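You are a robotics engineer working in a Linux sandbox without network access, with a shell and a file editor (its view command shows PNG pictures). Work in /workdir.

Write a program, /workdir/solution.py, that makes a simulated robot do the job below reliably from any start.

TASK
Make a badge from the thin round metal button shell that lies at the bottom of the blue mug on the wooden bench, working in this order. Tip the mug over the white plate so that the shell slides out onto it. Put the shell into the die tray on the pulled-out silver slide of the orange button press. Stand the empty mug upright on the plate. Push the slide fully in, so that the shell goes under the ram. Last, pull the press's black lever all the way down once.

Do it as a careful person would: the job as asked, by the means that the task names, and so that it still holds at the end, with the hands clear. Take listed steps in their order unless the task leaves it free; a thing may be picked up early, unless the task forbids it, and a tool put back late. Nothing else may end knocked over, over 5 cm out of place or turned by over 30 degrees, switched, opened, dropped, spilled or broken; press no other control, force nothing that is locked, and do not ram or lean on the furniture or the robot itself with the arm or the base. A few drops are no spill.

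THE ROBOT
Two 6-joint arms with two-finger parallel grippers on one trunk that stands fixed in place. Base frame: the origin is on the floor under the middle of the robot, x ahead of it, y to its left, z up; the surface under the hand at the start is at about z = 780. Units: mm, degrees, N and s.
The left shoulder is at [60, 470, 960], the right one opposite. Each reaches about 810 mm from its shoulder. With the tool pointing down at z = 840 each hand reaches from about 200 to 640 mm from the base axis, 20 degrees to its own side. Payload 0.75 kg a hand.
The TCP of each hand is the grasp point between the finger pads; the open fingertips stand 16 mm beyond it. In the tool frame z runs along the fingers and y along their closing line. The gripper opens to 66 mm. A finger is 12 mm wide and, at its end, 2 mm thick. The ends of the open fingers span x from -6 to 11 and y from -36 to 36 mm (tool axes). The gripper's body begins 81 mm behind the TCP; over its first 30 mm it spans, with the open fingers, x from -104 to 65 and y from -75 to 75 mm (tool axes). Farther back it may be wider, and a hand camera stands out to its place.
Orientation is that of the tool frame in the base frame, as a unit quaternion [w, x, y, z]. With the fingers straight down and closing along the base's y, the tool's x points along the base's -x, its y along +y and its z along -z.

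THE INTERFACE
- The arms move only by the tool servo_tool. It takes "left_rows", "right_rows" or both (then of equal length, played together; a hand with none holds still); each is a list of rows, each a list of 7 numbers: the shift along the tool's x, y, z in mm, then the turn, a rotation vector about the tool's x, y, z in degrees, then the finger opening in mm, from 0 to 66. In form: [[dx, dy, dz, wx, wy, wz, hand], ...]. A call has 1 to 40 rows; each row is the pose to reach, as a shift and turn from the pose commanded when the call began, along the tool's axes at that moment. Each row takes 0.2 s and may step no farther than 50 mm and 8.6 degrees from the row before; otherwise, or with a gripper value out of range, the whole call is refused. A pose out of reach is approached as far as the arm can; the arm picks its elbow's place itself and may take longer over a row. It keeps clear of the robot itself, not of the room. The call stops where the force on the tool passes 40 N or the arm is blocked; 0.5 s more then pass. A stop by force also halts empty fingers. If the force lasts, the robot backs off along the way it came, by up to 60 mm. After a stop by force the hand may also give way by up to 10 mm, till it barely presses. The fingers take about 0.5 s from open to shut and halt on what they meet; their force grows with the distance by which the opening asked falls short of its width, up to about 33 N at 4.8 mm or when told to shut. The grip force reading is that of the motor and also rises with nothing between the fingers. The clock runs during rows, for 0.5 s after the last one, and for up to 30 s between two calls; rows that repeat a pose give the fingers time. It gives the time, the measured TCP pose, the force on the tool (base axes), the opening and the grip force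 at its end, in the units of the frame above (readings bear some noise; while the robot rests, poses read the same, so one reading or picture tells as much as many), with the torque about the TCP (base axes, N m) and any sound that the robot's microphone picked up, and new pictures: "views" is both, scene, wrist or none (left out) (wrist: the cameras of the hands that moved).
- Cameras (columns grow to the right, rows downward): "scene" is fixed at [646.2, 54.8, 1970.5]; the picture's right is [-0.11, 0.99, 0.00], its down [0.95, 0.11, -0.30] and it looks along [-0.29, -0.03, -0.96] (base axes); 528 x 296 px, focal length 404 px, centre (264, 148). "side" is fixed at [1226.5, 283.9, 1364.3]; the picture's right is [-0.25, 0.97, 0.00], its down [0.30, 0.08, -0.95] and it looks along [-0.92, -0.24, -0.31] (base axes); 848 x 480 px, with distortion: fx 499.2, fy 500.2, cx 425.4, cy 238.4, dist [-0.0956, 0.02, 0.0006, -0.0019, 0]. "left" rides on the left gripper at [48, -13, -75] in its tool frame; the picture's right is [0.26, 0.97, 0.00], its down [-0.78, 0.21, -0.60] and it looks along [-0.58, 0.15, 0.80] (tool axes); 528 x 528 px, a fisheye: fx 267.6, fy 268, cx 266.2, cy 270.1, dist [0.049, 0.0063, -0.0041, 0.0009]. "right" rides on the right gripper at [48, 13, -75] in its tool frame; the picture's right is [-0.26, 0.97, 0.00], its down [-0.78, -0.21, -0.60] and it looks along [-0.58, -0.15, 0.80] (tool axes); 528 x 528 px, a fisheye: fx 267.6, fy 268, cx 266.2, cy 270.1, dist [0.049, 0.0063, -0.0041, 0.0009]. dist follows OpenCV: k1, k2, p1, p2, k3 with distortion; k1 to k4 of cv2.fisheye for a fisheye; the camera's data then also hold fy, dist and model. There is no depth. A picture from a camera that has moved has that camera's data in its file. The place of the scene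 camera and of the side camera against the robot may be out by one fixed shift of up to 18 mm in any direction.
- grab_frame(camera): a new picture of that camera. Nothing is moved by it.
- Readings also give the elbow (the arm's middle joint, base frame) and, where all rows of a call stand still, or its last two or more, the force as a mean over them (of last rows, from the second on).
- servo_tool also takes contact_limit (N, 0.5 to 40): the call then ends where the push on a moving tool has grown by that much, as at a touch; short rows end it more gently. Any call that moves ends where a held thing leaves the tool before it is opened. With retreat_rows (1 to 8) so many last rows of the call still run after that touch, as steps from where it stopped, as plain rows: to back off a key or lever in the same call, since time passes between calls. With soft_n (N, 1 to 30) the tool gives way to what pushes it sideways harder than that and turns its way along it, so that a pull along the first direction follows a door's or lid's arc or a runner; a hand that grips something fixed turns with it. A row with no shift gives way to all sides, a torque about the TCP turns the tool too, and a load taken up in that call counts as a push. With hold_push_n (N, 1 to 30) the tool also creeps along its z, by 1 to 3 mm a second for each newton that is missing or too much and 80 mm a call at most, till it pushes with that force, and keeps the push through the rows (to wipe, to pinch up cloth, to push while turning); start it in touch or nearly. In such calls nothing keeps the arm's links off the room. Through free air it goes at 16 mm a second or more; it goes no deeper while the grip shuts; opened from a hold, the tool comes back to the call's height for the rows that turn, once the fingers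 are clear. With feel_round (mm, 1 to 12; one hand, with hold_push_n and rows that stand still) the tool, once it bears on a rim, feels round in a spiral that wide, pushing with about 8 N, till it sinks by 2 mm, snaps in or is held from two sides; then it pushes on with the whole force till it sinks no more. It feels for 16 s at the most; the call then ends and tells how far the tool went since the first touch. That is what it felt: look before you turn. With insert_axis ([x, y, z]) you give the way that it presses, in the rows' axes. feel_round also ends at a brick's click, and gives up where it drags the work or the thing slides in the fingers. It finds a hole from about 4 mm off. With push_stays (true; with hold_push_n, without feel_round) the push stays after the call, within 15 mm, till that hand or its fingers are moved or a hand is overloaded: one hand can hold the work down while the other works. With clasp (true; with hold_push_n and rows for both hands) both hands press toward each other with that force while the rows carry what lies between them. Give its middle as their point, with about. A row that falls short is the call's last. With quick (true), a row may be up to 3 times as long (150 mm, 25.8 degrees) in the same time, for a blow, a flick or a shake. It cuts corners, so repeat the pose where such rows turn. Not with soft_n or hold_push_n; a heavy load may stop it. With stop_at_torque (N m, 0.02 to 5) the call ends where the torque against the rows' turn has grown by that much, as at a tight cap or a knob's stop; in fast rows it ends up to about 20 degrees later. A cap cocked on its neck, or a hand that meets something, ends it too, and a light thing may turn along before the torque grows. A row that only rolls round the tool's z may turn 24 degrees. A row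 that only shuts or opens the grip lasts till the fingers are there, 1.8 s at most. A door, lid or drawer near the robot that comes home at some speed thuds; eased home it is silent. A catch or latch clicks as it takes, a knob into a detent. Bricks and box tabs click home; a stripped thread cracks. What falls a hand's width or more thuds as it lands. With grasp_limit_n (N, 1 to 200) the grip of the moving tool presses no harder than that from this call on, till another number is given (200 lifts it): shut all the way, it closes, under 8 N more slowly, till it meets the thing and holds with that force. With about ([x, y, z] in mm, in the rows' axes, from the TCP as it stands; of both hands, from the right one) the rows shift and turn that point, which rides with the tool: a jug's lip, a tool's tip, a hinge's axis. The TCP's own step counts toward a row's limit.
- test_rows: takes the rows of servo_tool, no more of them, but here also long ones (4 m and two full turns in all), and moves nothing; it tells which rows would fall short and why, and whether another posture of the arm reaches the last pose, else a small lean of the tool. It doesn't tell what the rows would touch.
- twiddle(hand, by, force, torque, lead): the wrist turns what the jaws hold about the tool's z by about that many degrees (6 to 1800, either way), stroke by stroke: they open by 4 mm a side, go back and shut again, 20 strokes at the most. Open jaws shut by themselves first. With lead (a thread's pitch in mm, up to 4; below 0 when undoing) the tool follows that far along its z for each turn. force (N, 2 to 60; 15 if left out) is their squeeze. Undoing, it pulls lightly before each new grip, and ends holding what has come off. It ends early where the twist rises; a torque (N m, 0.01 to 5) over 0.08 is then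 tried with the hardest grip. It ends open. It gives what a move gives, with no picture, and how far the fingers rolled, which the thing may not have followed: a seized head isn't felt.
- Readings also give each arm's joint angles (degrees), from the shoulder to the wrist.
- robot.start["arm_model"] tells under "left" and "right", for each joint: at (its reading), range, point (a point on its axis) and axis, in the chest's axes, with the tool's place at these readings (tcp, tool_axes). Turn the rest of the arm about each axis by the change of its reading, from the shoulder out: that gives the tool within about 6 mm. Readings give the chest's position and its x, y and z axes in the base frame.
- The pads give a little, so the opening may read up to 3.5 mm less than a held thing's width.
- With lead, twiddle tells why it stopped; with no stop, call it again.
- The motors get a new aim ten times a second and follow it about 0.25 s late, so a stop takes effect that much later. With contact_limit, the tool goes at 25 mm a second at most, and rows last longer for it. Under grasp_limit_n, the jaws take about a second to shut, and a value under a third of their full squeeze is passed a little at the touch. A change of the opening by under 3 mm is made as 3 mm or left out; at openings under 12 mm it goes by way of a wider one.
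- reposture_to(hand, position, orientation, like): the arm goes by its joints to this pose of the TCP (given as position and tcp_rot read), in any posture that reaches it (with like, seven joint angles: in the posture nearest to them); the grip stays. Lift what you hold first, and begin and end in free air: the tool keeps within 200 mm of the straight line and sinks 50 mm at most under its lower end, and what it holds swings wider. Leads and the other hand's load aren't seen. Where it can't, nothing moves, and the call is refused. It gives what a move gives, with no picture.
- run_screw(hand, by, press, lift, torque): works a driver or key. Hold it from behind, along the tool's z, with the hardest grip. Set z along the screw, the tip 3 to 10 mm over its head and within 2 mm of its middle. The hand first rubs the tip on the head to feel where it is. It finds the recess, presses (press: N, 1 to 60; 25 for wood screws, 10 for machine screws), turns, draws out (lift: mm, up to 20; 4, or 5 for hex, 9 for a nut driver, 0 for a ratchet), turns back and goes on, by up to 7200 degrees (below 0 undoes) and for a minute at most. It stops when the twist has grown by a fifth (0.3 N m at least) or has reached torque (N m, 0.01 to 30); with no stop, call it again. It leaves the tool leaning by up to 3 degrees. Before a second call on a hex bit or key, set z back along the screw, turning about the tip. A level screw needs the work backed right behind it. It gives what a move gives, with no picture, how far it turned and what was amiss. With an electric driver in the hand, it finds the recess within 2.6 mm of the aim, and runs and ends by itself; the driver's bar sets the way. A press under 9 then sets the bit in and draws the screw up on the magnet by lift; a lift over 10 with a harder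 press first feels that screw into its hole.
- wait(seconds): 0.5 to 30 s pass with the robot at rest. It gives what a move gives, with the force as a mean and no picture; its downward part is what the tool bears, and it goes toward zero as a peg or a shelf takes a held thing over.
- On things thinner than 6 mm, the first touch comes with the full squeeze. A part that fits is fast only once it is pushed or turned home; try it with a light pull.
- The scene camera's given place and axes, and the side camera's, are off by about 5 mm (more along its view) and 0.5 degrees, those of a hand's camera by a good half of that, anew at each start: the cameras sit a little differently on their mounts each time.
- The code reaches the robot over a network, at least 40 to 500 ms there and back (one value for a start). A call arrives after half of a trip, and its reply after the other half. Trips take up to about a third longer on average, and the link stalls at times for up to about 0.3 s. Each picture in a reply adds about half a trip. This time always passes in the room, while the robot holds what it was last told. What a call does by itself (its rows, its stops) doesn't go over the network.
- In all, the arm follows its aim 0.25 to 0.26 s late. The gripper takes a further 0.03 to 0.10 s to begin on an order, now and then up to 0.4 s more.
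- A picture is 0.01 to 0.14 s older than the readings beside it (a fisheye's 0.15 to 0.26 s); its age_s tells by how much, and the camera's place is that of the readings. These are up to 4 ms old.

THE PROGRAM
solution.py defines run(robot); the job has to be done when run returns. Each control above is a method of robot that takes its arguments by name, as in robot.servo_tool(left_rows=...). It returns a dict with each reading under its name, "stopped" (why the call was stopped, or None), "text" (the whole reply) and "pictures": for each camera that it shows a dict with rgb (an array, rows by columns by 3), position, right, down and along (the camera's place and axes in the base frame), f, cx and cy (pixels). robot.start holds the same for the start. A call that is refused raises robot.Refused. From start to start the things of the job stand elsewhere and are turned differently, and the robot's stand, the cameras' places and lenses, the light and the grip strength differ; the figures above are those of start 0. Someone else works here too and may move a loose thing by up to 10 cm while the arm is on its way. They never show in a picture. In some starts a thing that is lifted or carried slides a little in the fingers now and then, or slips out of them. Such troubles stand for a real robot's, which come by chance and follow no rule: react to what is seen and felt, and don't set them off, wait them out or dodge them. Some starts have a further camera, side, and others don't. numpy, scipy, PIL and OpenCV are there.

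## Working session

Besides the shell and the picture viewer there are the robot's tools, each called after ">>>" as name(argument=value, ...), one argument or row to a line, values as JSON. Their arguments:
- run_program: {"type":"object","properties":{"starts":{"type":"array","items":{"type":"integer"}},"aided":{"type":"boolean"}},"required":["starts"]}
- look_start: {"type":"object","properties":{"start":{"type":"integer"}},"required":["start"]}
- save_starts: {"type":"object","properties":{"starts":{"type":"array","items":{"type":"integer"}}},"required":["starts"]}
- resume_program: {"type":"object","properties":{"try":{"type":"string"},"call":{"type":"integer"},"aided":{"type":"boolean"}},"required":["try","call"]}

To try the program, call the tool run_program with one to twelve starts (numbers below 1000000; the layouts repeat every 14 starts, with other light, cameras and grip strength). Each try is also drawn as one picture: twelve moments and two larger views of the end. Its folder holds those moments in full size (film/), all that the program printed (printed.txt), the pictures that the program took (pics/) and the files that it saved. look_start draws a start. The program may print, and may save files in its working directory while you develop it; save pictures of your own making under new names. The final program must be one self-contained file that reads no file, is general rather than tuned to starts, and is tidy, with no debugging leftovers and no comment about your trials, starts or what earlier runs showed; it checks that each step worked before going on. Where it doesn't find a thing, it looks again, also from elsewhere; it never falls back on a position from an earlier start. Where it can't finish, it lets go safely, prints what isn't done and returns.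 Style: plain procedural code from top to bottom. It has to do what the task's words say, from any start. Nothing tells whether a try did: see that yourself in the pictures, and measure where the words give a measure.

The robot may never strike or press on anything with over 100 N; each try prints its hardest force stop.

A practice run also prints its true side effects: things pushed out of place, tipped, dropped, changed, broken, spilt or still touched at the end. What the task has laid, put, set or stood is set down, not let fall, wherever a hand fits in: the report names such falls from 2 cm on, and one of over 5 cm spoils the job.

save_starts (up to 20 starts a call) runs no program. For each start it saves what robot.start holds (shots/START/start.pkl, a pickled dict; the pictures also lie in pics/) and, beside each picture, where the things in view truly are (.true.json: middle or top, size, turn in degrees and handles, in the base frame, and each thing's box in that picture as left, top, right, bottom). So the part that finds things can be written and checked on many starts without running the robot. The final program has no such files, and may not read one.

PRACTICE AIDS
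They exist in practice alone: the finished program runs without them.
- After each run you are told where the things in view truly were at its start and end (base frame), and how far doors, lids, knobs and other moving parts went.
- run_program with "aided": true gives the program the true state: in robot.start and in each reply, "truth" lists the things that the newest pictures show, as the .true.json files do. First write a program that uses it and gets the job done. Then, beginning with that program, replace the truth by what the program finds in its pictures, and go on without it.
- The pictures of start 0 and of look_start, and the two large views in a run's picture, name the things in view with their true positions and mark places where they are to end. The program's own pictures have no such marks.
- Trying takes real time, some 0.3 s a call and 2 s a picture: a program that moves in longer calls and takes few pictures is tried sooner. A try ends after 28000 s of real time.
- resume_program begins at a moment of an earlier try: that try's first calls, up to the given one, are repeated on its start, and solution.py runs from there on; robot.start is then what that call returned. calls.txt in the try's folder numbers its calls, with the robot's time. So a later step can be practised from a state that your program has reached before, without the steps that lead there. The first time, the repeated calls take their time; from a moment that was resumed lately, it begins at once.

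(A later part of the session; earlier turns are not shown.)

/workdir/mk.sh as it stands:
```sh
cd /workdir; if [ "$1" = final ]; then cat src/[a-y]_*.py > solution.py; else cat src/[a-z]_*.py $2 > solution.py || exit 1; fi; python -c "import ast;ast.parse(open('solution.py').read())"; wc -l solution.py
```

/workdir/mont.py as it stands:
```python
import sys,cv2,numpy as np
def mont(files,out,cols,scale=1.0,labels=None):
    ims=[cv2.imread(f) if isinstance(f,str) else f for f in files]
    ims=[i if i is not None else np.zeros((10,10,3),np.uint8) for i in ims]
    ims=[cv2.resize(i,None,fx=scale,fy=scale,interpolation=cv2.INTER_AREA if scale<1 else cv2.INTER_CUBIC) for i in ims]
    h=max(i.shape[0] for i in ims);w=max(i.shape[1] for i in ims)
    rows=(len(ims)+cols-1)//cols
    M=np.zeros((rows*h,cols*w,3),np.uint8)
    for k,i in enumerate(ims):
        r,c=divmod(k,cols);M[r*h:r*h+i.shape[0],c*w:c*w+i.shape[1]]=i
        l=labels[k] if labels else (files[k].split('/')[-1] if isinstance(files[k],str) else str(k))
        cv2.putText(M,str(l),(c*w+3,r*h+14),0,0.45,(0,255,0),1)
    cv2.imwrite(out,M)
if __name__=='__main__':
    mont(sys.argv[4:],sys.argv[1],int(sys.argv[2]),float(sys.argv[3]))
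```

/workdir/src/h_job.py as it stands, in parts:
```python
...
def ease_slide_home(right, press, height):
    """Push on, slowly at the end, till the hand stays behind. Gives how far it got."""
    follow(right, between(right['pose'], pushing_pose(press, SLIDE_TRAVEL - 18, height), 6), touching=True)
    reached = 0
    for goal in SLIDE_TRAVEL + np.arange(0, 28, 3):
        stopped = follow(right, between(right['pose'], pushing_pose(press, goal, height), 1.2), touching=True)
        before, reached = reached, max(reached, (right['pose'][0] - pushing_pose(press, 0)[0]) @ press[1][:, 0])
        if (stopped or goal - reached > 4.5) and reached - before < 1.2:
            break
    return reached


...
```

```bash
cd /workdir && python dev/stats.py 023; grep -n "ease_slide\|push_slide\|check_slide" runs/023_start60012/trace.txt | cut -c1-260; cat src/z_dbg.py
```

```text
60000 n121 t242 up-20>-10 ['[1.2 1.4 3. ] tilt 0.8'] ['2:press0.34'] 
60001 n120 t216 up-20>-17 ['[0.6 0.8 3.2] tilt 1.3']  
60002 n116 t256 up-23>-9 ['[3.9 1.2 2.3] tilt 0.6']  
60003 n115 t204 up-25>-8 ['[1.7 2. 2.1] tilt 0.6']  
60004 n115 t212 up-25>-6 ['[3.1 0.6 3.6] tilt 1.3']  
60005 n117 t207 up-21>-9 ['[1.3 1.6 2.2] tilt 0.9']  
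60006 n115 t210 up-26>-20 ['[1.1 1.2 2.5] tilt 1.2']  
60007 n121 t236 up-20>-7 ['[0.5 3. 2.5] tilt 0.9'] ['63:shell0.53'] 
60009 n122 t233 up-19>-12 ['[2.5 2.3 2.8] tilt 1.0']  
60011 n124 t210 up-28>-20 ['[1.3 2.5 3.1] tilt 0.9']  
60012 n117 t230 up-21>-7 ['[2.2 0. 1.9] tilt 0.7']  
60013 n114 t204 up-25>-1 ['[1.9 0.8 2.5] tilt 0.9']  
132: 91 t172 r push_slide/move [ 416 -297  887] err [-2.5 -0.7  0.5] 1d g0.0 F[12  8 -4] q[ 34   4 126 -36  30 -27]  
133: 92 t173 r push_slide/look [ 416 -297  887]  g0.0 F[11  7 -4] q[ 34   4 126 -37  29 -27]  
136: 93 t175 r push_slide/move [ 429 -299  865] err [-0.1 -0.6  2.3] 0d g0.0 F[-10  -5   4] q[ 33   9 126 -41  25 -23]  
137: 94 t177 r push_slide/move [ 445 -298  826] err [ 1.2  0.4 -0. ] 0d g0.0 F[-10  -4   4] q[ 31  17 124 -49  20 -15]  
138: 95 t178 r push_slide/move [ 458 -298  818] err [-0.2  0.2 -0.7] 2d g0.0 F[-10  -4   4] q[ 30  19 121 -49  19 -18]  
139: 96 t179 r push_slide/move [ 459 -299  818] err [ 0.6 -0.5 -1. ] 0d g0.0 F[10  6 -4] q[ 30  19 122 -51  19 -15]  
140: 97 t184 r push_slide/ease_slide_home [ 548 -297  816] err [-2.7  1.2 -2.6] 1d g0.0 F[-15  -6   3] q[ 24  30 101 -28  24 -42]  
141: 98 t188 r push_slide/ease_slide_home [ 563 -296  816] err [-5.3  2.4 -2.9] 1d g0.0 F[-16  -6   2] q[ 23  32  97 -26  25 -45]  
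142: 99 t191 r push_slide/ease_slide_home [ 569 -296  816] err [-2.5  1.9 -2.2] 1d g0.0 F[-1  1  4] q[ 23  33  96 -26  26 -46]  
143:100 t193 r push_slide/ease_slide_home [ 572 -297  816] err [-3.1  1.5 -2.4] 1d g0.0 F[-16  -6   2] q[ 23  33  96 -26  26 -47]  
144:101 t195 r push_slide/ease_slide_home [ 572 -296  816] err [-5.6  2.2 -2.8] 1d g0.0 F[-16  -6   4] q[ 23  34  95 -24  27 -47]  
145:102 t197 r push_slide/move [ 528 -298  828] err [-1.1  0.  -4.5] 1d g0.0 F[14  6 -6] q[ 25  26 106 -31  24 -39]  
146:103 t199 r push_slide/move [ 435 -296  969] err [-3.5  1.9  1. ] 1d g50.2 F[12  6 -3] q[ 32  -2 115 -22  42 -44]  
147:104 t202 r check_slide/move [ 521 -321 1147] err [-1.2  1.2 -2.3] 1d g50.2 F[-11  -4  -4] q[ 27  -7 100 -41  37 -42]  
148:105 t202 r check_slide/look [ 521 -321 1147]  g50.2 F[-10  -4  -4] q[ 27  -7 100 -41  37 -42]  


# ======== development logging ========
import sys as _sys, pickle as _pickle, traceback as _tb
np.set_printoptions(linewidth=200, suppress=True, precision=1)
_LOG, _N, _LINES, _goal = [], [0], [], [None]
_fit, _run, _follow, _search, _take = fit, run, follow, search, take_readings
def _P(s): _LINES.append(s)
def _who(k=2):
    f = _sys._getframe(k); names = []
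    while f and f.f_code.co_name != 'run':
        if f.f_code.co_name not in ('send', 'follow', '<lambda>', '<genexpr>', '<listcomp>', 'take_readings'): names.append(f.f_code.co_name)
        f = f.f_back
    return '/'.join(names[::-1][-2:])
def _truth(r):
    T = {t['name']: t for t in r.get('truth') or []}
    out = []
    for n in ('mug', 'button shell', 'dinner plate'):
        if n in T: out.append(f"{n.split()[-1]} {[int(x) for x in T[n]['centre']]} y{T[n]['yaw']:.0f} t{T[n]['tilt']} z{T[n].get('foot_top_z', [0])[0]:.0f}")
    for n in ('button press die slide', 'button press lever'):
        if n in T: out.append(f"{n[-5:]} {T[n]['now']}")
    return ' | '.join(out)
def follow(arm, poses, *a, **k):
    _goal[0] = poses[-1]
    return _follow(arm, poses, *a, **k)
def take_readings(arm, r):
    _take(arm, r)
    if r is arm['robot'].start: return
    h = arm['hand']; g, _goal[0] = _goal[0], None; _N[0] += 1
    e = '' if g is None else f"err {arm['pose'][0] - g[0]} {np.linalg.norm(turn_vector(arm['pose'][1] @ g[1].T)):.0f}d"
    extra = [l[:60] for l in r['text'].split('\n') if l.startswith('heard') or 'out of reach' in l]
    _LOG.append((_who(), r, dict(hand=h, n=_N[0], command=arm['command'], mount=arm['mount'], grip=arm['grip'], held=arm['held'], offsets=arm['offsets'], sightings=[(z, list(g)) for z, g in arm['sightings']], scene_shift=arm['scene_shift'], pose=arm['pose'], goal=g, fits=[])))
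    _P(f"{_N[0]:3d} t{r['t']:.0f} {h[0]} {_who()} {arm['pose'][0].round().astype(int)} {e} g{arm['gap']} F{np.round(r[h + '_contact_force']).astype(int)} q{arm['q'].round().astype(int)} {(r['stopped'] or '')[:70]} {extra or ''}")
    if r.get('pictures') and r.get('truth'): _P('    TRUE ' + _truth(r))
def scene_view(arm):
    r = arm['robot'].grab_frame(camera='scene'); _N[0] += 1
    _LOG.append((_who(), r, dict(hand='scene', n=_N[0], fits=[])))
    _P(f"{_N[0]:3d} scene {_who()}")
    if r.get('truth'): _P('    TRUE ' + _truth(r))
    view = make_view(r['pictures']['scene'])
    return dict(view, eye=shifted(view['eye'], arm['scene_shift']))
_cal = calibrate
def calibrate(arm, thing, height):
    p = _cal(arm, thing, height); _P(f"    CAL {p[0]} n{np.degrees(p[1][:2, 2]).round()} yaw {heading(p[1][:, 0]):.0f} d{arm['offsets']}")
    return p
_score = [0]
def search(*a):
    out = _search(*a); _score[0] = out[0][1]
    return out
def fit(view, shape, guess, spread, reaches, pivot=None):
    pose, match = _fit(view, shape, guess, spread, reaches, pivot)
    if _sys._getframe(1).f_code.co_name not in ('<genexpr>', 'spot_all'): _note(view, shape, pose, match)
    return pose, match
_spot_all = spot_all
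def spot_all(scene, shape, *a):
    out = _spot_all(scene, shape, *a); _note(scene, shape, *out[0])
    return out
_measure = measure_mug
def measure_mug(left):
    global look
    old, seen = look, []
    look = lambda arm: seen.append(old(arm)) or seen[0]
    try: _measure(left)
    finally: look = old
    pose = compose(seen[0]['tool'], left['held']); _note(seen[0], mug_shape, pose, _fit(seen[0], mug_shape, pose, [1] * 6, ())[1], True)
def _note(view, shape, pose, match, held=False):
    if _LOG and ('tool' in view or view.get('model') != 'fisheye'):
        name = getattr(shape, 'func', shape).__name__
        s = f"    fit {name[:-6]} s{_score[0]:.2f} m{match:.2f} {pose[0]} n{np.degrees(pose[1][:2, 2]).round()} yaw {heading(pose[1][:, 0]):.0f}"
        if held or 'measure_shell' in _who() and shape is shell_shape:
            rel = compose(invert(view['tool']), pose); s += f" tcp {invert(rel)[0].round()} up {np.degrees(rel[1][:, 2]).round()}"
        _P(s); _score[0] = 0
        p, R = compose(invert(view['eye']), pose); P, T, K = shape(-R.T @ p); uv, n = outline_pixels(view, P @ R.T + p, T @ R.T)
        off, size = find_edges(view, K, uv, n, 3)
        last = [x for x in _LOG if x[1].get('pictures')][-1]
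        last[2]['fits'].append((name, pose, match, uv, in_sight(view, uv), (size > .05) & (abs(off) < 1.5)))
_lies = lies_in_tray
def lies_in_tray(shell, press):
    p, R = compose(invert(press), shell); _P(f"    INTRAY {p} tilt {angle(R[:, 2], UP):.1f}")
    return _lies(shell, press)
def run(robot):
    _LOG.append(('start', dict(robot.start), dict(fits=[])))
    try:
        (globals().get('_resume') or _run)(robot)
    except Exception:
        _P(_tb.format_exc()); print(_tb.format_exc()[-400:])
    open('trace.txt', 'w').write('\n'.join(_LINES) + '\n')
    for _, r, _ in _LOG:
        for k, p in list(r.get('pictures', {}).items()):
            r['pictures'][k] = dict(p, rgb=cv2.imencode('.jpg', p['rgb'][..., ::-1], [1, 97])[1])
    _pickle.dump(_LOG, open('log2.pkl', 'wb'))
def _restore(robot, run, call):
    import glob
    L = _pickle.load(open(f'/workdir/runs/{run}/log2.pkl', 'rb'))
    class F: pass
    f = F(); f.start = dict(L[0][1]); f.start['pictures'] = {k: dict(p, rgb=np.ascontiguousarray(cv2.imdecode(p['rgb'], 1)[..., ::-1])) for k, p in f.start['pictures'].items()}
    arms = []
    for h in ('left', 'right'):
        a = make_arm(f, h); a['robot'] = robot
        last = [(r, c) for _, r, c in L if c.get('hand') == h and c['n'] <= call]
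        after = [c for _, r, c in L if c.get('hand') == h and c['n'] > call]
        if last: a.update({k: last[-1][1][k] for k in ('grip', 'held', 'offsets', 'sightings', 'scene_shift', 'command')}); _take(a, last[-1][0])
        arms.append(a)
    _N[0] = call
    return (*arms, {n: p for _, r, c in L if c.get('n', 0) <= call for n, p, *_ in c['fits']})
```

```bash
cd /workdir && for d in runs/023_*; do echo "== $d"; grep "ease_slide" $d/trace.txt | sed 's/r push_slide\/ease_slide_home//' | cut -c1-230; done; ls runs/023_start60012
```

```text
== runs/023_start60000
100 t195  [ 647 -245  816] err [-0.9  0.9 -1.7] 1d g0.0 F[-25 -10   3] q[ 25  49  66 -19  40 -53]  
101 t199  [ 665 -245  816] err [-1.4  1.2 -1.8] 1d g0.0 F[-26 -10   3] q[ 24  52  59 -17  43 -56]  
102 t201  [ 669 -245  815] err [-0.6  0.9 -3.1] 0d g0.0 F[-27 -11   3] q[ 24  53  57 -17  44 -56]  
103 t203  [ 670 -245  816] err [-1.9  1.2 -1.7] 1d g0.0 F[-36 -14   2] q[ 24  54  56 -17  45 -57]  
104 t204  [ 670 -245  816] err [-5.4  1.3 -2.2] 1d g0.0 F[-10  -4   1] q[ 24  54  55 -17  45 -57] stopped in row 3 (right hand): the force on the tool passed its limit  
== runs/023_start60001
 99 t171  [ 599 -247  818] err [-2.3  0.3 -0.4] 0d g0.0 F[-21 -10   3] q[ 27  40  82 -24  34 -45]  
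100 t176  [ 618 -247  817] err [-1.3  0.  -1.3] 0d g0.0 F[-23 -10   4] q[ 26  43  76 -22  36 -49]  
101 t177  [ 620 -247  817] err [-2.3  0.1 -1.4] 0d g0.0 F[-20  -9   4] q[ 26  44  75 -22  36 -49]  
102 t179  [ 622 -247  817] err [-2.9  0.1 -1.5] 1d g0.0 F[-29 -11   5] q[ 26  44  74 -21  37 -50]  
103 t181  [ 622 -247  816] err [-6.   0.3 -1.8] 1d g0.0 F[5 4 4] q[ 26  45  74 -22  38 -49] stopped in row 7 (right hand): the force on the tool passed its limit  
== runs/023_start60002
 96 t206  [ 650 -245  816] err [-1.1  2.9 -2.1] 1d g0.0 F[-15  -6   5] q[ 25  50  64 -20  41 -51]  
 97 t210  [ 667 -245  814] err [-2.4  3.2 -4.2] 1d g0.0 F[-26 -12   3] q[ 24  53  58 -18  44 -54]  
 98 t213  [ 670 -246  814] err [-2.   2.9 -4.7] 1d g0.0 F[-26 -11   3] q[ 24  54  56 -18  45 -54]  
 99 t216  [ 672 -245  816] err [-2.5  3.7 -2.1] 1d g0.0 F[-21 -10   2] q[ 24  54  54 -18  46 -54]  
100 t218  [ 673 -245  815] err [-4.6  4.3 -3.7] 1d g0.0 F[16  9  4] q[ 24  55  53 -17  46 -55] stopped in row 5 (right hand): the force on the tool passed its limit  
== runs/023_start60003
 94 t160  [ 551 -198  819] err [-1.9  2.4  0.5] 0d g0.0 F[-16 -10   4] q[ 35  37  87 -31  34 -32]  
 95 t164  [ 569 -197  819] err [-1.6  3.4  0.2] 0d g0.0 F[-17 -10   4] q[ 34  40  82 -29  36 -35]  
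 96 t166  [ 572 -197  819] err [-2.1  3.4  0.7] 0d g0.0 F[-17 -10   2] q[ 34  40  81 -29  36 -36]  
 97 t168  [ 575 -197  819] err [-2.4  3.4  0.3] 0d g0.0 F[-17 -10   3] q[ 34  41  81 -29  37 -36]  
 98 t170  [ 577 -197  819] err [-2.9  3.6  0.4] 0d g0.0 F[-18  -8   4] q[ 33  41  80 -28  37 -37]  
 99 t172  [ 578 -197  819] err [-5.2  3.8  0.1] 1d g0.0 F[-22  -9  12] q[ 33  42  79 -28  38 -37]  
== runs/023_start60004
 95 t169  [ 551 -249  816] err [-3.3 -0.3 -1.1] 1d g0.0 F[-16  -9   3] q[ 30  34  94 -31  30 -34]  
 96 t174  [ 570 -250  815] err [-2.5 -1.  -1.8] 1d g0.0 F[-16  -8   3] q[ 28  37  89 -28  32 -39]  
 97 t176  [ 576 -250  815] err [-0.1 -0.7 -1.7] 0d g0.0 F[-11  -6   5] q[ 28  37  88 -29  32 -39]  
 98 t177  [ 576 -249  815] err [-2.6 -0.5 -1.8] 1d g0.0 F[-23 -11   4] q[ 28  37  88 -28  32 -39]  
 99 t179  [ 576 -249  815] err [-5.4 -0.4 -1.8] 1d g0.0 F[-28 -13  10] q[ 28  38  87 -27  33 -40]  
== runs/023_start60005
 95 t163  [ 602 -248  817] err [-2.6 -0.2 -0.5] 1d g0.0 F[-20 -10   3] q[ 27  41  81 -24  35 -45]  
 96 t167  [ 620 -248  816] err [-2.2 -0.1 -1.1] 1d g0.0 F[-22 -10   3] q[ 26  44  75 -22  37 -49]  
 97 t169  [ 625 -248  816] err [-0.5 -0.  -1.1] 0d g0.0 F[-19  -8   5] q[ 26  44  74 -22  36 -48]  
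 98 t171  [ 626 -249  816] err [-2.7 -0.7 -1.3] 1d g0.0 F[-22 -10   4] q[ 26  45  73 -21  38 -49]  
 99 t173  [ 628 -249  815] err [-3.2 -0.5 -1.9] 1d g0.0 F[-22  -9   9] q[ 25  45  72 -21  38 -50]  
100 t174  [ 627 -249  815] err [-7.1 -0.2 -2.4] 1d g0.0 F[2 2 3] q[ 25  46  72 -21  39 -50] stopped in row 5 (right hand): the force on the tool passed its limit  
== runs/023_start60006
 92 t163  [ 601 -298  816] err [-2.1  0.2 -2. ] 1d g0.0 F[-14  -5   4] q[ 22  38  87 -23  30 -49]  
 93 t168  [ 618 -299  815] err [-3.   0.2 -3. ] 1d g0.0 F[-18  -5   4] q[ 21  40  82 -21  32 -53]  
 94 t170  [ 623 -298  815] err [-1.4  0.3 -2.9] 1d g0.0 F[-20  -5   3] q[ 21  41  81 -20  32 -54]  
 95 t171  [ 626 -299  815] err [-1.   0.2 -3. ] 0d g0.0 F[-20  -5   2] q[ 20  41  80 -20  32 -54]  
 96 t173  [ 626 -299  815] err [-3.6 -0.4 -2.8] 1d g0.0 F[-23  -6   6] q[ 20  42  80 -20  33 -54]  
 97 t175  [ 626 -299  815] err [-6.7 -0.2 -3.1] 2d g0.0 F[3 2 5] q[ 20  42  79 -20  34 -55] stopped in row 7 (right hand): the force on the tool passed its limit  
== runs/023_start60007
 98 t184  [ 597 -246  820] err [-1.3  2.4 -0.2] 1d g0.0 F[-20 -10   2] q[ 27  40  82 -25  34 -45]  
 99 t189  [ 613 -245  820] err [-2.6  3.9 -0.5] 1d g0.0 F[-21  -8   2] q[ 26  42  77 -22  35 -48]  
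100 t191  [ 617 -245  820] err [-2.   4.1 -0.5] 1d g0.0 F[-19  -8   3] q[ 26  43  76 -22  36 -48]  
101 t193  [ 621 -245  819] err [-0.9  3.8 -0.6] 0d g0.0 F[-23 -10   2] q[ 26  44  75 -22  37 -48]  
102 t195  [ 624 -245  819] err [-1.4  4.  -0.6] 0d g0.0 F[-19  -6   6] q[ 26  44  74 -22  36 -48]  
103 t197  [ 624 -245  819] err [-4.1  4.  -0.6] 1d g0.0 F[-33 -13   8] q[ 26  44  73 -21  38 -50]  
104 t199  [ 624 -245  819] err [-7.5  4.3 -1. ] 1d g0.0 F[-2 -1  3] q[ 26  45  73 -21  39 -50] stopped in row 8 (right hand): the force on the tool passed its limit  
== runs/023_start60009
100 t184  [ 543 -245  818] err [-3.   1.4 -1. ] 0d g0.0 F[-16  -6   2] q[ 30  33  96 -32  29 -35]  
101 t189  [ 559 -244  817] err [-4.5  2.2 -2.2] 1d g0.0 F[-13  -4   3] q[ 30  35  92 -29  30 -38]  
102 t191  [ 563 -244  816] err [-4.   2.3 -3.5] 1d g0.0 F[-16  -8   2] q[ 29  36  91 -29  30 -39]  
103 t193  [ 567 -244  816] err [-2.8  2.7 -3.1] 0d g0.0 F[-10  -4   2] q[ 29  36  90 -28  30 -39]  
104 t195  [ 569 -244  818] err [-4.   2.7 -0.9] 0d g0.0 F[-16  -7   0] q[ 29  36  90 -28  31 -40]  
105 t198  [ 570 -243  817] err [-6.2  3.1 -2.1] 1d g0.0 F[-27 -10   7] q[ 29  37  89 -27  31 -41]  
== runs/023_start60011
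101 t165  [ 604 -196  818] err [-1.2  2.4  0.6] 0d g0.0 F[-18 -10   4] q[ 32  45  72 -26  39 -40]  
102 t169  [ 621 -196  818] err [-2.2  2.8  0.7] 0d g0.0 F[-20 -11   3] q[ 31  48  66 -24  42 -43]  
103 t171  [ 624 -197  816] err [-1.6  2.2 -1.1] 0d g0.0 F[-17  -9   3] q[ 31  49  65 -24  42 -43]  
104 t173  [ 627 -197  816] err [-2.3  2.3 -1. ] 0d g0.0 F[-23 -13   4] q[ 30  50  64 -23  43 -45]  
105 t174  [ 627 -197  816] err [-4.9  2.5 -1.1] 1d g0.0 F[-30 -14   7] q[ 30  50  63 -22  44 -45]  
== runs/023_start60012
 97 t184  [ 548 -297  816] err [-2.7  1.2 -2.6] 1d g0.0 F[-15  -6   3] q[ 24  30 101 -28  24 -42]  
 98 t188  [ 563 -296  816] err [-5.3  2.4 -2.9] 1d g0.0 F[-16  -6   2] q[ 23  32  97 -26  25 -45]  
 99 t191  [ 569 -296  816] err [-2.5  1.9 -2.2] 1d g0.0 F[-1  1  4] q[ 23  33  96 -26  26 -46]  
100 t193  [ 572 -297  816] err [-3.1  1.5 -2.4] 1d g0.0 F[-16  -6   2] q[ 23  33  96 -26  26 -47]  
101 t195  [ 572 -296  816] err [-5.6  2.2 -2.8] 1d g0.0 F[-16  -6   4] q[ 23  34  95 -24  27 -47]  
== runs/023_start60013
 94 t161  [ 545 -247  815] err [-3.8  0.4 -2.8] 1d g0.3 F[-17  -8   3] q[ 30  33  96 -32  29 -34]  
 95 t165  [ 562 -247  815] err [-3.9  1.1 -3.5] 1d g0.3 F[-18  -8   2] q[ 29  36  91 -29  31 -38]  
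 96 t167  [ 565 -247  815] err [-4.1  1.1 -3.5] 1d g0.1 F[-15  -7   3] q[ 29  36  90 -29  31 -39]  
 97 t170  [ 570 -247  815] err [-2.1  1.  -3.5] 1d g0.1 F[-18  -8   2] q[ 29  37  90 -29  31 -39]  
 98 t172  [ 571 -248  815] err [-4.6  0.2 -3.1] 1d g0.0 F[-18  -9   2] q[ 29  37  89 -28  32 -39]  
calls.txt
film
film.png
log2.pkl
pics
printed.txt
solution.py
trace.txt
```

```bash
cd /workdir && sed -n 128,175p runs/023_start60012/trace.txt | cut -c1-200
```

```text
 88 t166 l set_mug_down/move [361  33 951] err [-1.9  0.8  1.1] 1d g49.8 F[  5 -14  -7] q[ 74  26 106  81 -57 -50]  
 89 t168 l stand_mug/move [340 141 998] err [-1.1 -2.2  7. ] 1d g49.8 F[  2 -15  -6] q[ 72   4 130  77 -56 -47]  
 90 scene stand_mug/find_plate
    fit plate s1.00 m1.00 [417.8 -59.2 780.7] n[0. 0.] yaw 0
 91 t172 r push_slide/move [ 416 -297  887] err [-2.5 -0.7  0.5] 1d g0.0 F[12  8 -4] q[ 34   4 126 -36  30 -27]  
 92 t173 r push_slide/look [ 416 -297  887]  g0.0 F[11  7 -4] q[ 34   4 126 -37  29 -27]  
    fit press s0.67 m0.75 [ 550.7 -301.6  807.2] n[-0.  0.] yaw 0
    CAL [ 550.4 -301.3  807.1] n[-0.  0.] yaw 0 d[ 0.2 -0.2  0.3 -0.6 -0.3  7.3]
 93 t175 r push_slide/move [ 429 -299  865] err [-0.1 -0.6  2.3] 0d g0.0 F[-10  -5   4] q[ 33   9 126 -41  25 -23]  
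 94 t177 r push_slide/move [ 445 -298  826] err [ 1.2  0.4 -0. ] 0d g0.0 F[-10  -4   4] q[ 31  17 124 -49  20 -15]  
 95 t178 r push_slide/move [ 458 -298  818] err [-0.2  0.2 -0.7] 2d g0.0 F[-10  -4   4] q[ 30  19 121 -49  19 -18]  
 96 t179 r push_slide/move [ 459 -299  818] err [ 0.6 -0.5 -1. ] 0d g0.0 F[10  6 -4] q[ 30  19 122 -51  19 -15]  
 97 t184 r push_slide/ease_slide_home [ 548 -297  816] err [-2.7  1.2 -2.6] 1d g0.0 F[-15  -6   3] q[ 24  30 101 -28  24 -42]  
 98 t188 r push_slide/ease_slide_home [ 563 -296  816] err [-5.3  2.4 -2.9] 1d g0.0 F[-16  -6   2] q[ 23  32  97 -26  25 -45]  
 99 t191 r push_slide/ease_slide_home [ 569 -296  816] err [-2.5  1.9 -2.2] 1d g0.0 F[-1  1  4] q[ 23  33  96 -26  26 -46]  
100 t193 r push_slide/ease_slide_home [ 572 -297  816] err [-3.1  1.5 -2.4] 1d g0.0 F[-16  -6   2] q[ 23  33  96 -26  26 -47]  
101 t195 r push_slide/ease_slide_home [ 572 -296  816] err [-5.6  2.2 -2.8] 1d g0.0 F[-16  -6   4] q[ 23  34  95 -24  27 -47]  
102 t197 r push_slide/move [ 528 -298  828] err [-1.1  0.  -4.5] 1d g0.0 F[14  6 -6] q[ 25  26 106 -31  24 -39]  
103 t199 r push_slide/move [ 435 -296  969] err [-3.5  1.9  1. ] 1d g50.2 F[12  6 -3] q[ 32  -2 115 -22  42 -44]  
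104 t202 r check_slide/move [ 521 -321 1147] err [-1.2  1.2 -2.3] 1d g50.2 F[-11  -4  -4] q[ 27  -7 100 -41  37 -42]  
105 t202 r check_slide/look [ 521 -321 1147]  g50.2 F[-10  -4  -4] q[ 27  -7 100 -41  37 -42]  
    fit press s0.81 m0.88 [ 545.5 -300.3  807.9] n[-0. -0.] yaw -0
    fit press s0.00 m0.88 [ 545.5 -300.3  807.9] n[-0. -0.] yaw -0
    fit press s0.00 m0.80 [ 555.6 -300.4  806.3] n[-2. -0.] yaw -0
    fit press s0.00 m0.59 [ 548.  -300.5  807.7] n[-1. -0.] yaw -0
    fit press s0.00 m0.58 [ 545.4 -300.   808.1] n[-0. -0.] yaw -0
    fit press s0.00 m0.50 [ 550.7 -300.2  807.3] n[-1. -0.] yaw -0
    fit press s0.00 m0.46 [ 547.4 -300.2  807.9] n[-1. -0.] yaw -0
    fit press s0.00 m0.44 [ 536.7 -301.5  809.6] n[ 2. -0.] yaw -0
    fit press s0.00 m0.56 [ 546.5 -300.8  808. ] n[-0. -0.] yaw -0
    fit press s0.00 m0.45 [ 547.8 -300.4  807.8] n[-1. -0.] yaw -0
    fit press s0.00 m0.54 [ 539.8 -302.3  809. ] n[1. 0.] yaw 0
    fit press s0.00 m0.65 [ 548.2 -300.8  807.9] n[-1. -0.] yaw -0
    CAL [ 544.9 -301.1  807.8] n[-0. -0.] yaw 0 d[ 0.3 -0.5  0.6 -0.9 -0.4  7.4]
106 t205 r pull_lever/move [ 517 -324 1151] err [ 1.3 -1.7  1.1] 0d g50.2 F[14  5  2] q[ 27  -7 100 -41  38 -41]  
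107 t207 r pull_lever/move [ 564 -324 1120] err [ 0.5 -1.8 -1.8] 0d g50.2 F[-12  -4  -3] q[ 24   1  97 -42  32 -40]  
108 t209 r pull_lever/move [ 595 -322 1106] err [0.6 0.5 1.2] 0d g50.2 F[-14  -5  -3] q[ 22   7  92 -41  30 -41]  
109 t211 r pull_lever/set_grip [ 596 -321 1105]  g19.0 F[-7 -1  2] q[ 22   7  92 -41  30 -42]  
110 t215 r pull_lever [ 533 -322 1008] err [ 0.3 -0.1  3. ] 1d g19.4 F[7 3 6] q[ 26   3 117 -85  22   7]  
111 t217 r pull_lever [ 528 -322  978] err [ 1.3 -0.1 12.1] 1d g18.6 F[-1 -3 14] q[  27    5  121 -101   24   25]  
112 t219 r pull_lever [ 529 -322  978] err [ 1.6 -0.2 24.7] 3d g18.6 F[-10  -5  22] q[  27    6  122 -107   24   32]  
113 t220 r pull_lever/set_grip [ 529 -323  978]  g18.6 F[-10  -5  21] q[  27    6  122 -107   24   32]  
114 t225 r pull_lever [ 595 -322 1101] err [ 1.2  0.3 -4.2] 1d g18.6 F[-14  -5  -1] q[ 22   7  92 -41  29 -41]  
115 t226 r pull_lever/set_grip [ 596 -323 1102]  g50.5 F[-10  -4  -4] q[ 22   7  92 -41  29 -41]  
116 t228 r pull_lever/move [ 554 -323 1125] err [-0.8 -0.5 -2.7] 1d g50.5 F[15  4  3] q[ 24  -1  98 -41  33 -41]  
117 t230 r pull_lever/move [ 474 -323 1178] err [ 1.2 -0.2  3.7] 1d g50.5 F[12  6  4] q[ 31 -15 103 -41  44 -40]  
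```

```bash
cd /workdir && cat dev/t.py | head -60; cat dev/sh.py; python dev/sh.py 23_60012 105 1 2
```

```text
import sys,glob,json,pickle,time; sys.path.insert(0,'/workdir')
for f in sorted(glob.glob('/workdir/src/[a-y]_*.py')): exec(open(f).read())
from mont import mont
np.set_printoptions(linewidth=200,suppress=True,precision=2)
def load(run): return pickle.load(open(glob.glob(f'/workdir/runs/{run:03d}_*')[0]+'/log.pkl','rb'))
def start(s): return pickle.load(open(f'/workdir/shots/{s}/start.pkl','rb'))
def true(s): return {t['name']:t for f in glob.glob(f'/workdir/shots/{s}/pics/*.true.json') for t in json.load(open(f))['things']}
def big(v,k=2): return cv2.resize(np.ascontiguousarray(v['rgb'][...,::-1]),None,fx=k,fy=k,interpolation=cv2.INTER_CUBIC)
def dots(im,uv,col=(0,255,0),k=2,r=1):
    for u,v in uv:
        if np.isfinite(u+v) and abs(u)<3000 and abs(v)<3000: cv2.circle(im,(int(round((u+.5)*k-.5)),int(round((v+.5)*k-.5))),r,col,-1)
def overlay(v,shape,pose,k=2,im=None,r=1):
    im=big(v,k) if im is None else im
    p,R=compose(invert(v['eye']),pose);P,T,K=shape(-R.T@p);uv,n=outline_pixels(v,P@R.T+p,T@R.T)
    off,size=find_edges(v,K,uv,n,3);seen=in_sight(v,uv);ok=(size>.05)&(abs(off)<1.5)
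    dots(im,uv[seen&ok],(0,255,0),k,r);dots(im,uv[seen&~ok],(255,0,255),k,r);dots(im,uv[~seen],(128,128,128),k,r)
    return im
def around(im,v,P,h,k=2):
    u,w=(to_pixels(v,(np.array(P)-v['eye'][0])@v['eye'][1])*k).astype(int)
    im=cv2.copyMakeBorder(im,h,h,h,h,0);u=np.clip(u,0,im.shape[1]-2*h);w=np.clip(w,0,im.shape[0]-2*h);return im[w:w+2*h,u:u+2*h]
def rundir(run): return glob.glob(f'/workdir/runs/{run:03d}_*')[0]
def load2(run):
    L=pickle.load(open(rundir(run)+'/log2.pkl','rb'))
    for _,r,_ in L:
        for k,p in r.get('pictures',{}).items(): p['rgb']=np.ascontiguousarray(cv2.imdecode(p['rgb'],1)[...,::-1])
    return L
def sheet(run,sel=None,cols=5,scale=.75,out='/workdir/m.png'):
    ims=[];labs=[]
    for i,(t,r,c) in enumerate(load2(run)):
        if i and r.get('pictures') and (sel is None or sel(i,t)):
            im=big(r['pictures'].get(c['hand']) or list(r['pictures'].values())[0],2)
            for n,p,m,uv,seen,ok in c['fits']: dots(im,uv[seen&ok],(0,255,0),2,2);dots(im,uv[seen&~ok],(255,0,255),2,2)
            ims.append(im);labs.append(f"{i} {t}")
    mont(ims,out,cols,scale/2,labs)
def rundir(run):
    if isinstance(run,str): return glob.glob(f'/workdir/runs/{int(run.split("_")[0]):03d}_start{run.split("_")[1]}')[0]
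    return glob.glob(f'/workdir/runs/{run:03d}_*')[0]
class _F: pass
def arms_of(L):
    f=_F(); f.start=L[0][1]; return {h:make_arm(f,h) for h in ('left','right')}
def true_pose(name,T):
    if name.startswith('mug') and 'mug' in T and T['mug']['tilt']==0:
        m=T['mug'];a=np.radians(m['yaw']);c=np.array(m['centre'],float)
        return np.array([c[0]-18*np.cos(a),c[1]-18*np.sin(a),m['foot_top_z'][0]]),turn([0,0,m['yaw']])
    if ('press' in name or 'lambda' in name) and 'button press lever' in T:
        c=np.array(T['button press lever']['centre'],float); return np.array([c[0]-82,c[1],807.]),np.eye(3)
exec(open('/workdir/dev/t.py').read())
S=[int(x) for x in sys.argv[2].split(',')]
sheet(sys.argv[1],lambda i,t:i in S,cols=int(sys.argv[3]),scale=float(sys.argv[4]))
```

View /workdir/m.png

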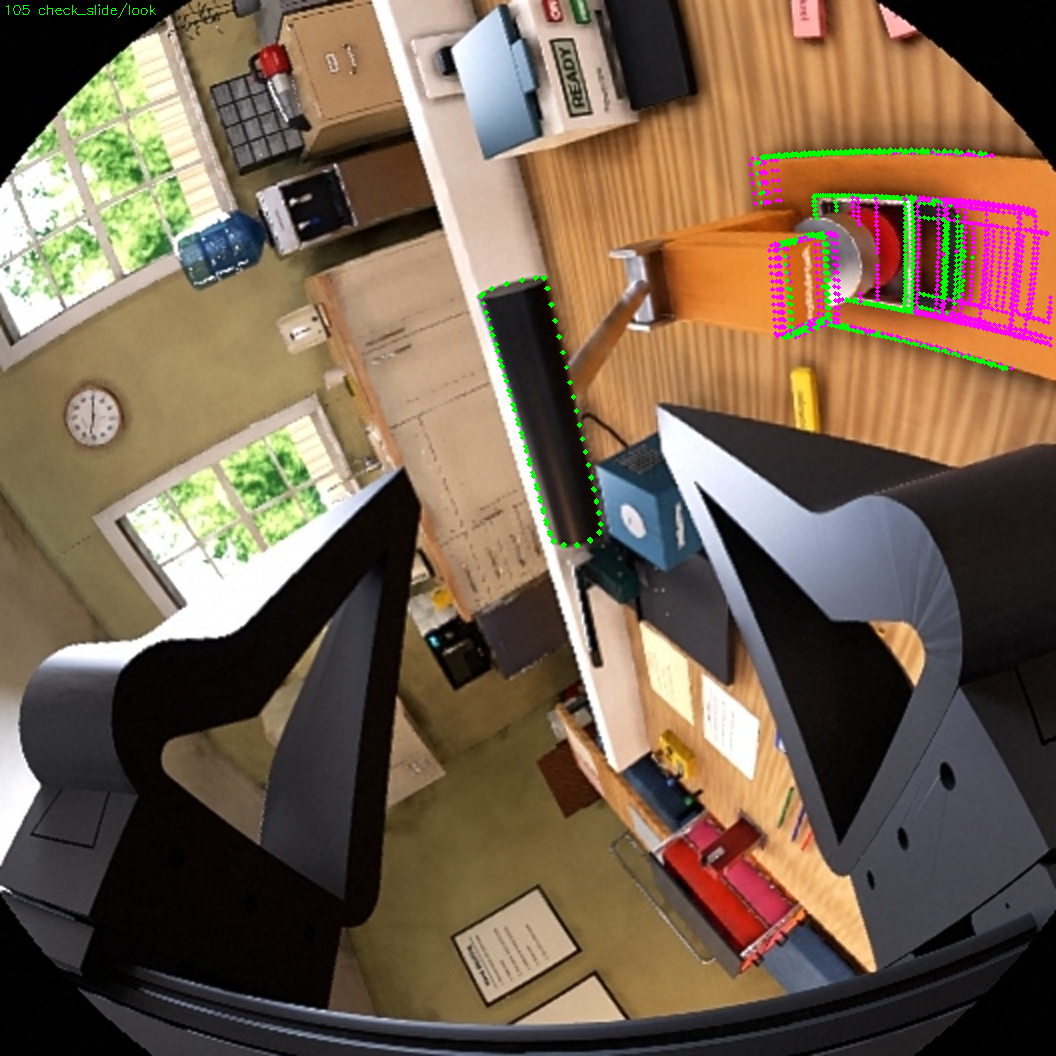

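```bash
cd /workdir && for d in runs/018_* runs/022_*; do echo "== $d"; grep "ease_slide" $d/trace.txt | tail -3 | sed 's/r push_slide\/ease_slide_home//' | cut -c1-130; done; grep -h "heard" runs/0{18,22,23}_*/trace.txt | cut -c1-220 | head
```

```text
== runs/018_start40001
 94 t165  [ 624 -251  817] err [-2.1 -2.2 -1.5] 1d g0.0 F[-21 -10   0] q[ 26  44  74 -23  37 -47]  
 95 t167  [ 625 -251  816] err [-4.2 -2.2 -1.8] 1d g0.0 F[-35 -14   8] q[ 26  45  73 -22  38 -48]  
 96 t168  [ 624 -251  816] err [-7.6 -2.  -1.9] 1d g0.0 F[10  6  4] q[ 26  45  73 -22  38 -48] stopped in row 5 (right hand): the 
== runs/018_start40002
 93 t179  [ 627 -196  817] err [-0.8  1.4 -0.8] 0d g0.0 F[-12  -4   7] q[ 30  49  64 -21  42 -48]  
 94 t181  [ 627 -196  817] err [-3.8  1.4 -0.7] 1d g0.0 F[-33 -16   5] q[ 30  50  63 -21  43 -48]  
 95 t182  [ 627 -196  817] err [-7.2  1.4 -1.1] 1d g0.0 F[-1  0  2] q[ 30  50  63 -21  44 -49] stopped in row 4 (right hand): the 
== runs/018_start40003
105 t191  [ 568 -244  814] err [-4.1  1.9 -3.5] 1d g0.0 F[-17  -6   2] q[ 29  36  90 -28  31 -40]  
106 t193  [ 571 -245  814] err [-3.9  1.7 -3.3] 1d g0.0 F[-18  -7   4] q[ 29  37  89 -29  31 -40]  
107 t196  [ 571 -244  814] err [-6.7  2.  -3.8] 1d g0.0 F[-29 -12   8] q[ 29  37  89 -27  31 -41]  
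== runs/018_start40004
127 t239  [ 574 -246  818] err [-0.7  0.2  0.1] 0d g0.2 F[-16  -7   3] q[ 28  36  89 -28  30 -41]  
128 t242  [ 581 -246  818] err [-11.3   0.3   0.2] 1d g0.0 F[-2 -1  5] q[ 28  38  86 -25  33 -43] stopped in row 14 (right hand): 
== runs/018_start40005
 96 t175  [ 626 -197  817] err [-1.1  1.6 -0.7] 1d g0.0 F[-20 -11   4] q[ 30  49  64 -22  43 -46]  
 97 t177  [ 627 -197  817] err [-3.   1.9 -0.8] 1d g0.0 F[-26 -13   6] q[ 30  50  64 -22  43 -46]  
 98 t178  [ 626 -197  817] err [-6.4  1.8 -1.1] 1d g0.0 F[-5 -2  2] q[ 30  50  63 -22  44 -46] stopped in row 5 (right hand): the 
== runs/018_start40006
 95 t178  [ 576 -299  816] err [-0.5 -0.3 -1.6] 0d g0.0 F[-19  -7   5] q[ 23  34  95 -27  26 -45]  
 96 t180  [ 576 -299  816] err [-3.5 -0.2 -1.6] 1d g0.0 F[-18  -6   5] q[ 23  34  94 -26  27 -46]  
 97 t182  [ 577 -299  816] err [-6.1 -0.  -1.8] 1d g0.0 F[-26  -8  10] q[ 23  34  93 -25  28 -46]  
== runs/018_start40007
 98 t176  [ 570 -245  816] err [-3.4  2.1 -1.9] 1d g0.0 F[-17  -7   4] q[ 29  37  89 -28  31 -38]  
 99 t178  [ 572 -245  816] err [-4.6  2.2 -1.9] 1d g0.0 F[-29 -14   8] q[ 29  37  89 -27  31 -39]  
100 t180  [ 572 -245  816] err [-8.   2.3 -2.2] 1d g0.0 F[-2 -1  3] q[ 29  37  88 -27  32 -40] stopped in row 7 (right hand): the 
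== runs/018_start40008
101 t197  [ 667 -245  817] err [-1.7  1.8 -1.5] 1d g0.0 F[-22  -8   2] q[ 24  53  57 -18  44 -55]  
102 t199  [ 669 -245  817] err [-2.3  1.6 -1.5] 0d g0.0 F[-12  -1   8] q[ 24  53  56 -17  44 -56]  
103 t200  [ 669 -245  817] err [-5.8  1.8 -1.7] 1d g0.0 F[-7 -2  2] q[ 24  54  55 -17  46 -56] stopped in row 5 (right hand): the 
== runs/018_start40009
104 t188  [ 618 -246  817] err [-1.8  1.8 -1.2] 0d g0.0 F[-21  -8   4] q[ 26  44  75 -23  37 -46]  
105 t190  [ 622 -246  817] err [-1.4  2.  -1.1] 1d g0.0 F[-25 -12   5] q[ 26  44  74 -23  37 -46]  
106 t192  [ 620 -246  815] err [-6.4  2.2 -2.8] 1d g0.0 F[-4 -2  1] q[ 26  44  74 -23  38 -46] stopped in row 6 (right hand): the 
== runs/018_start40010
100 t188  [ 671 -247  814] err [-2.2 -0.2 -3.7] 1d g0.0 F[-24 -10   5] q[ 24  54  56 -17  45 -57]  
101 t190  [ 674 -247  814] err [-1.9 -0.4 -3.7] 1d g0.0 F[-36 -16   5] q[ 23  55  54 -16  45 -58]  
102 t192  [ 674 -247  814] err [-5.2 -0.1 -3.9] 2d g0.0 F[-1  0  2] q[ 23  55  52 -16  47 -58] stopped in row 7 (right hand): the 
== runs/018_start40011
102 t200  [ 577 -196  817] err [-2.2  4.7 -0.9] 0d g0.0 F[-18  -8   2] q[ 34  42  79 -28  37 -36]  
103 t202  [ 578 -196  817] err [-4.2  4.8 -0.8] 1d g0.0 F[-23 -10   4] q[ 33  42  79 -28  38 -37]  
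104 t204  [ 578 -195  817] err [-7.5  5.1 -1.1] 1d g0.0 F[6 5 4] q[ 34  42  78 -27  39 -37] stopped in row 8 (right hand): the for
== runs/018_start40012
 94 t202  [ 573 -246  817] err [-1.6  2.2 -0.5] 0d g0.0 F[-16  -8   4] q[ 29  37  89 -29  31 -38]  
 95 t204  [ 576 -246  817] err [-1.8  2.3 -0.6] 0d g0.0 F[-18  -7   5] q[ 28  37  88 -28  31 -39]  ['heard: thud']
 96 t206  [ 576 -246  817] err [-4.5  2.3 -0.7] 1d g0.0 F[-29 -12   8] q[ 28  37  88 -28  32 -40]  
== runs/022_start50007
 93 t163  [ 577 -199  816] err [-1.4  1.2 -0.4] 1d g0.0 F[-16  -9   4] q[ 33  41  80 -28  37 -35]  
 94 t164  [ 577 -200  816] err [-3.8  0.9 -0.5] 1d g0.0 F[-23 -13   6] q[ 33  42  80 -28  37 -36]  
 95 t166  [ 578 -200  816] err [-6.   1.  -0.5] 1d g0.0 F[-22  -9  11] q[ 33  42  79 -27  38 -37]  
== runs/022_start50008
 96 t176  [ 577 -249  817] err [-0.9 -1.1 -0.8] 0d g0.0 F[-20 -11   6] q[ 28  37  88 -28  31 -40]  
 97 t178  [ 577 -249  817] err [-3.8 -0.9 -0.9] 1d g0.0 F[-22 -11   6] q[ 28  37  88 -28  32 -41]  
 98 t180  [ 576 -248  816] err [-7.3 -0.2 -1.7] 1d g0.0 F[3 2 3] q[ 28  37  87 -26  33 -42] stopped in row 7 (right hand): the for
== runs/022_start50009
104 t180  [ 624 -247  817] err [-3.1  1.6 -1.3] 0d g0.0 F[-22 -10   1] q[ 26  44  74 -22  37 -48]  
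105 t182  [ 626 -248  817] err [-3.3  1.4 -1.4] 0d g0.0 F[-23  -9   3] q[ 26  45  73 -22  37 -48]  
106 t184  [ 627 -247  817] err [-5.6  1.7 -1.7] 1d g0.0 F[-36 -14   8] q[ 26  45  72 -21  38 -49]  
== runs/022_start50010
 93 t193  [ 623 -303  815] err [-3.2 -4.2 -3.4] 1d g0.0 F[-19  -7   2] q[ 20  41  81 -21  33 -54]  
 94 t196  [ 626 -303  814] err [-2.8 -4.2 -3.7] 1d g0.0 F[-25 -10   9] q[ 20  41  80 -20  32 -54]  
 95 t198  [ 626 -303  814] err [-5.8 -4.2 -3.7] 1d g0.0 F[ 0 -1  3] q[ 20  41  80 -21  33 -54] stopped in row 8 (right hand): the 
== runs/022_start50011
102 t173  [ 624 -246  815] err [-0.6  2.2 -2.5] 0d g0.0 F[-22  -9   4] q[ 26  44  74 -22  36 -47]  
103 t175  [ 624 -247  814] err [-3.   1.4 -3.4] 1d g0.0 F[-29 -12   4] q[ 26  45  73 -22  37 -48]  
104 t176  [ 624 -247  814] err [-6.1  1.5 -3.5] 1d g0.0 F[-6 -2  2] q[ 26  45  73 -22  38 -48] stopped in row 5 (right hand): the 
== runs/022_start50012
 95 t169  [ 623 -198  817] err [-2.6  0.1 -2.1] 1d g0.0 F[-24 -12   3] q[ 30  49  65 -22  43 -46]  
 96 t171  [ 627 -198  816] err [-2.3  0.2 -2.3] 1d g0.0 F[-23 -13   3] q[ 30  50  64 -22  43 -46]  ['heard: thud']
 97 t173  [ 627 -198  816] err [-4.9  0.3 -2.4] 1d g0.0 F[-33 -16   5] q[ 30  50  63 -21  44 -47]  
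== runs/022_start50013
 98 t182  [ 571 -245  817] err [-1.5  1.2 -0.8] 0d g0.0 F[-18  -7   4] q[ 29  36  89 -29  31 -39]  
 99 t184  [ 571 -244  817] err [-4.5  1.4 -0.9] 1d g0.0 F[-25  -9   7] q[ 29  37  89 -28  32 -40]  
100 t186  [ 570 -243  816] err [-8.3  2.3 -1.9] 1d g0.0 F[0 1 0] q[ 29  37  88 -27  33 -41] stopped in row 8 (right hand): the for
== runs/022_start50014
102 t173  [ 578 -245  818] err [-1.3  3.2 -0. ] 0d g0.0 F[-13  -5   3] q[ 28  37  88 -27  31 -41]  
103 t174  [ 580 -247  816] err [-2.1  2.  -2.2] 1d g0.0 F[-17  -7   4] q[ 28  38  87 -27  32 -41]  
104 t176  [ 581 -246  816] err [-4.8  2.2 -2.4] 1d g0.0 F[-25  -9   6] q[ 28  38  86 -27  32 -41]  
== runs/022_start50015
 97 t193  [ 625 -196  817] err [-0.2  0.1 -0.2] 0d g0.0 F[-20 -12   3] q[ 30  49  65 -21  42 -48]  
 98 t195  [ 627 -196  817] err [-1.1  0.  -0.4] 1d g0.0 F[-31 -16   6] q[ 30  49  64 -21  42 -50]  
 99 t197  [ 626 -197  817] err [-4.5 -0.1 -0.8] 1d g0.0 F[0 1 3] q[ 30  49  64 -21  43 -49] stopped in row 5 (right hand): the for
== runs/022_start50016
105 t179  [ 575 -299  816] err [-2.4 -1.1 -2. ] 1d g0.0 F[-15  -6   4] q[ 23  34  95 -28  26 -44]  
106 t181  [ 577 -299  816] err [-4.2 -1.  -2. ] 1d g0.0 F[-20  -7   6] q[ 23  34  95 -27  26 -45]  
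107 t183  [ 577 -299  815] err [-6.7 -0.9 -2.1] 1d g0.0 F[-33 -11  10] q[ 23  34  94 -26  27 -47]  
== runs/022_start50017
 99 t180  [ 571 -246  819] err [-2.   0.9  0.3] 1d g0.0 F[-17  -8   0] q[ 28  36  89 -26  31 -43]  
100 t181  [ 572 -245  819] err [-3.6  1.3  0.1] 1d g0.0 F[-32 -14   9] q[ 29  36  89 -27  31 -41]  
101 t183  [ 573 -245  818] err [-6.2  2.1 -1. ] 2d g0.0 F[-35 -14  10] q[ 28  37  88 -25  32 -44]  
== runs/022_start50018
101 t178  [ 668 -246  817] err [-0.   0.4 -1.4] 0d g0.0 F[-26 -10   4] q[ 24  52  58 -17  43 -56]  
102 t180  [ 669 -246  817] err [-1.6  0.4 -1.6] 0d g0.0 F[-31 -12   5] q[ 24  53  57 -17  43 -57]  
103 t181  [ 669 -246  815] err [-5.   0.6 -3.2] 1d g0.0 F[17  8  1] q[ 24  53  57 -17  44 -57] stopped in row 4 (right hand): the 
 93 t163 r push_slide/ease_slide_home [ 624 -251  815] err [ 1.3 -2.  -3. ] 1d g0.0 F[-7 -4  4] q[ 26  44  74 -23  36 -47]  ['heard: thud']
 95 t204 r push_slide/ease_slide_home [ 576 -246  817] err [-1.8  2.3 -0.6] 0d g0.0 F[-18  -7   5] q[ 28  37  88 -28  31 -39]  ['heard: thud']
 96 t171 r push_slide/ease_slide_home [ 627 -198  816] err [-2.3  0.2 -2.3] 1d g0.0 F[-23 -13   3] q[ 30  50  64 -22  43 -46]  ['heard: thud']
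```

```bash
cd /workdir && python - <<'E'
s=open('src/h_job.py').read()
a='''    """Push on, slowly at the end, till the hand stays behind. Gives how far it got."""'''
b='''    """Push on, slowly at the end, till the hand is held back more firmly than by friction. Gives how far it got."""'''
assert a in s; s=s.replace(a,b)
a="if (stopped or goal - reached > 4.5) and reached - before < 1.2:"
assert a in s; s=s.replace(a,"if (stopped or goal - reached > 9) and reached - before < 1.2:")
open('src/h_job.py','w').write(s)
E
sh mk.sh; python -c "print([(n,n%14) for n in range(70000,70014)])"
```

```text
1311 solution.py
[(70000, 0), (70001, 1), (70002, 2), (70003, 3), (70004, 4), (70005, 5), (70006, 6), (70007, 7), (70008, 8), (70009, 9), (70010, 10), (70011, 11), (70012, 12), (70013, 13)]
```

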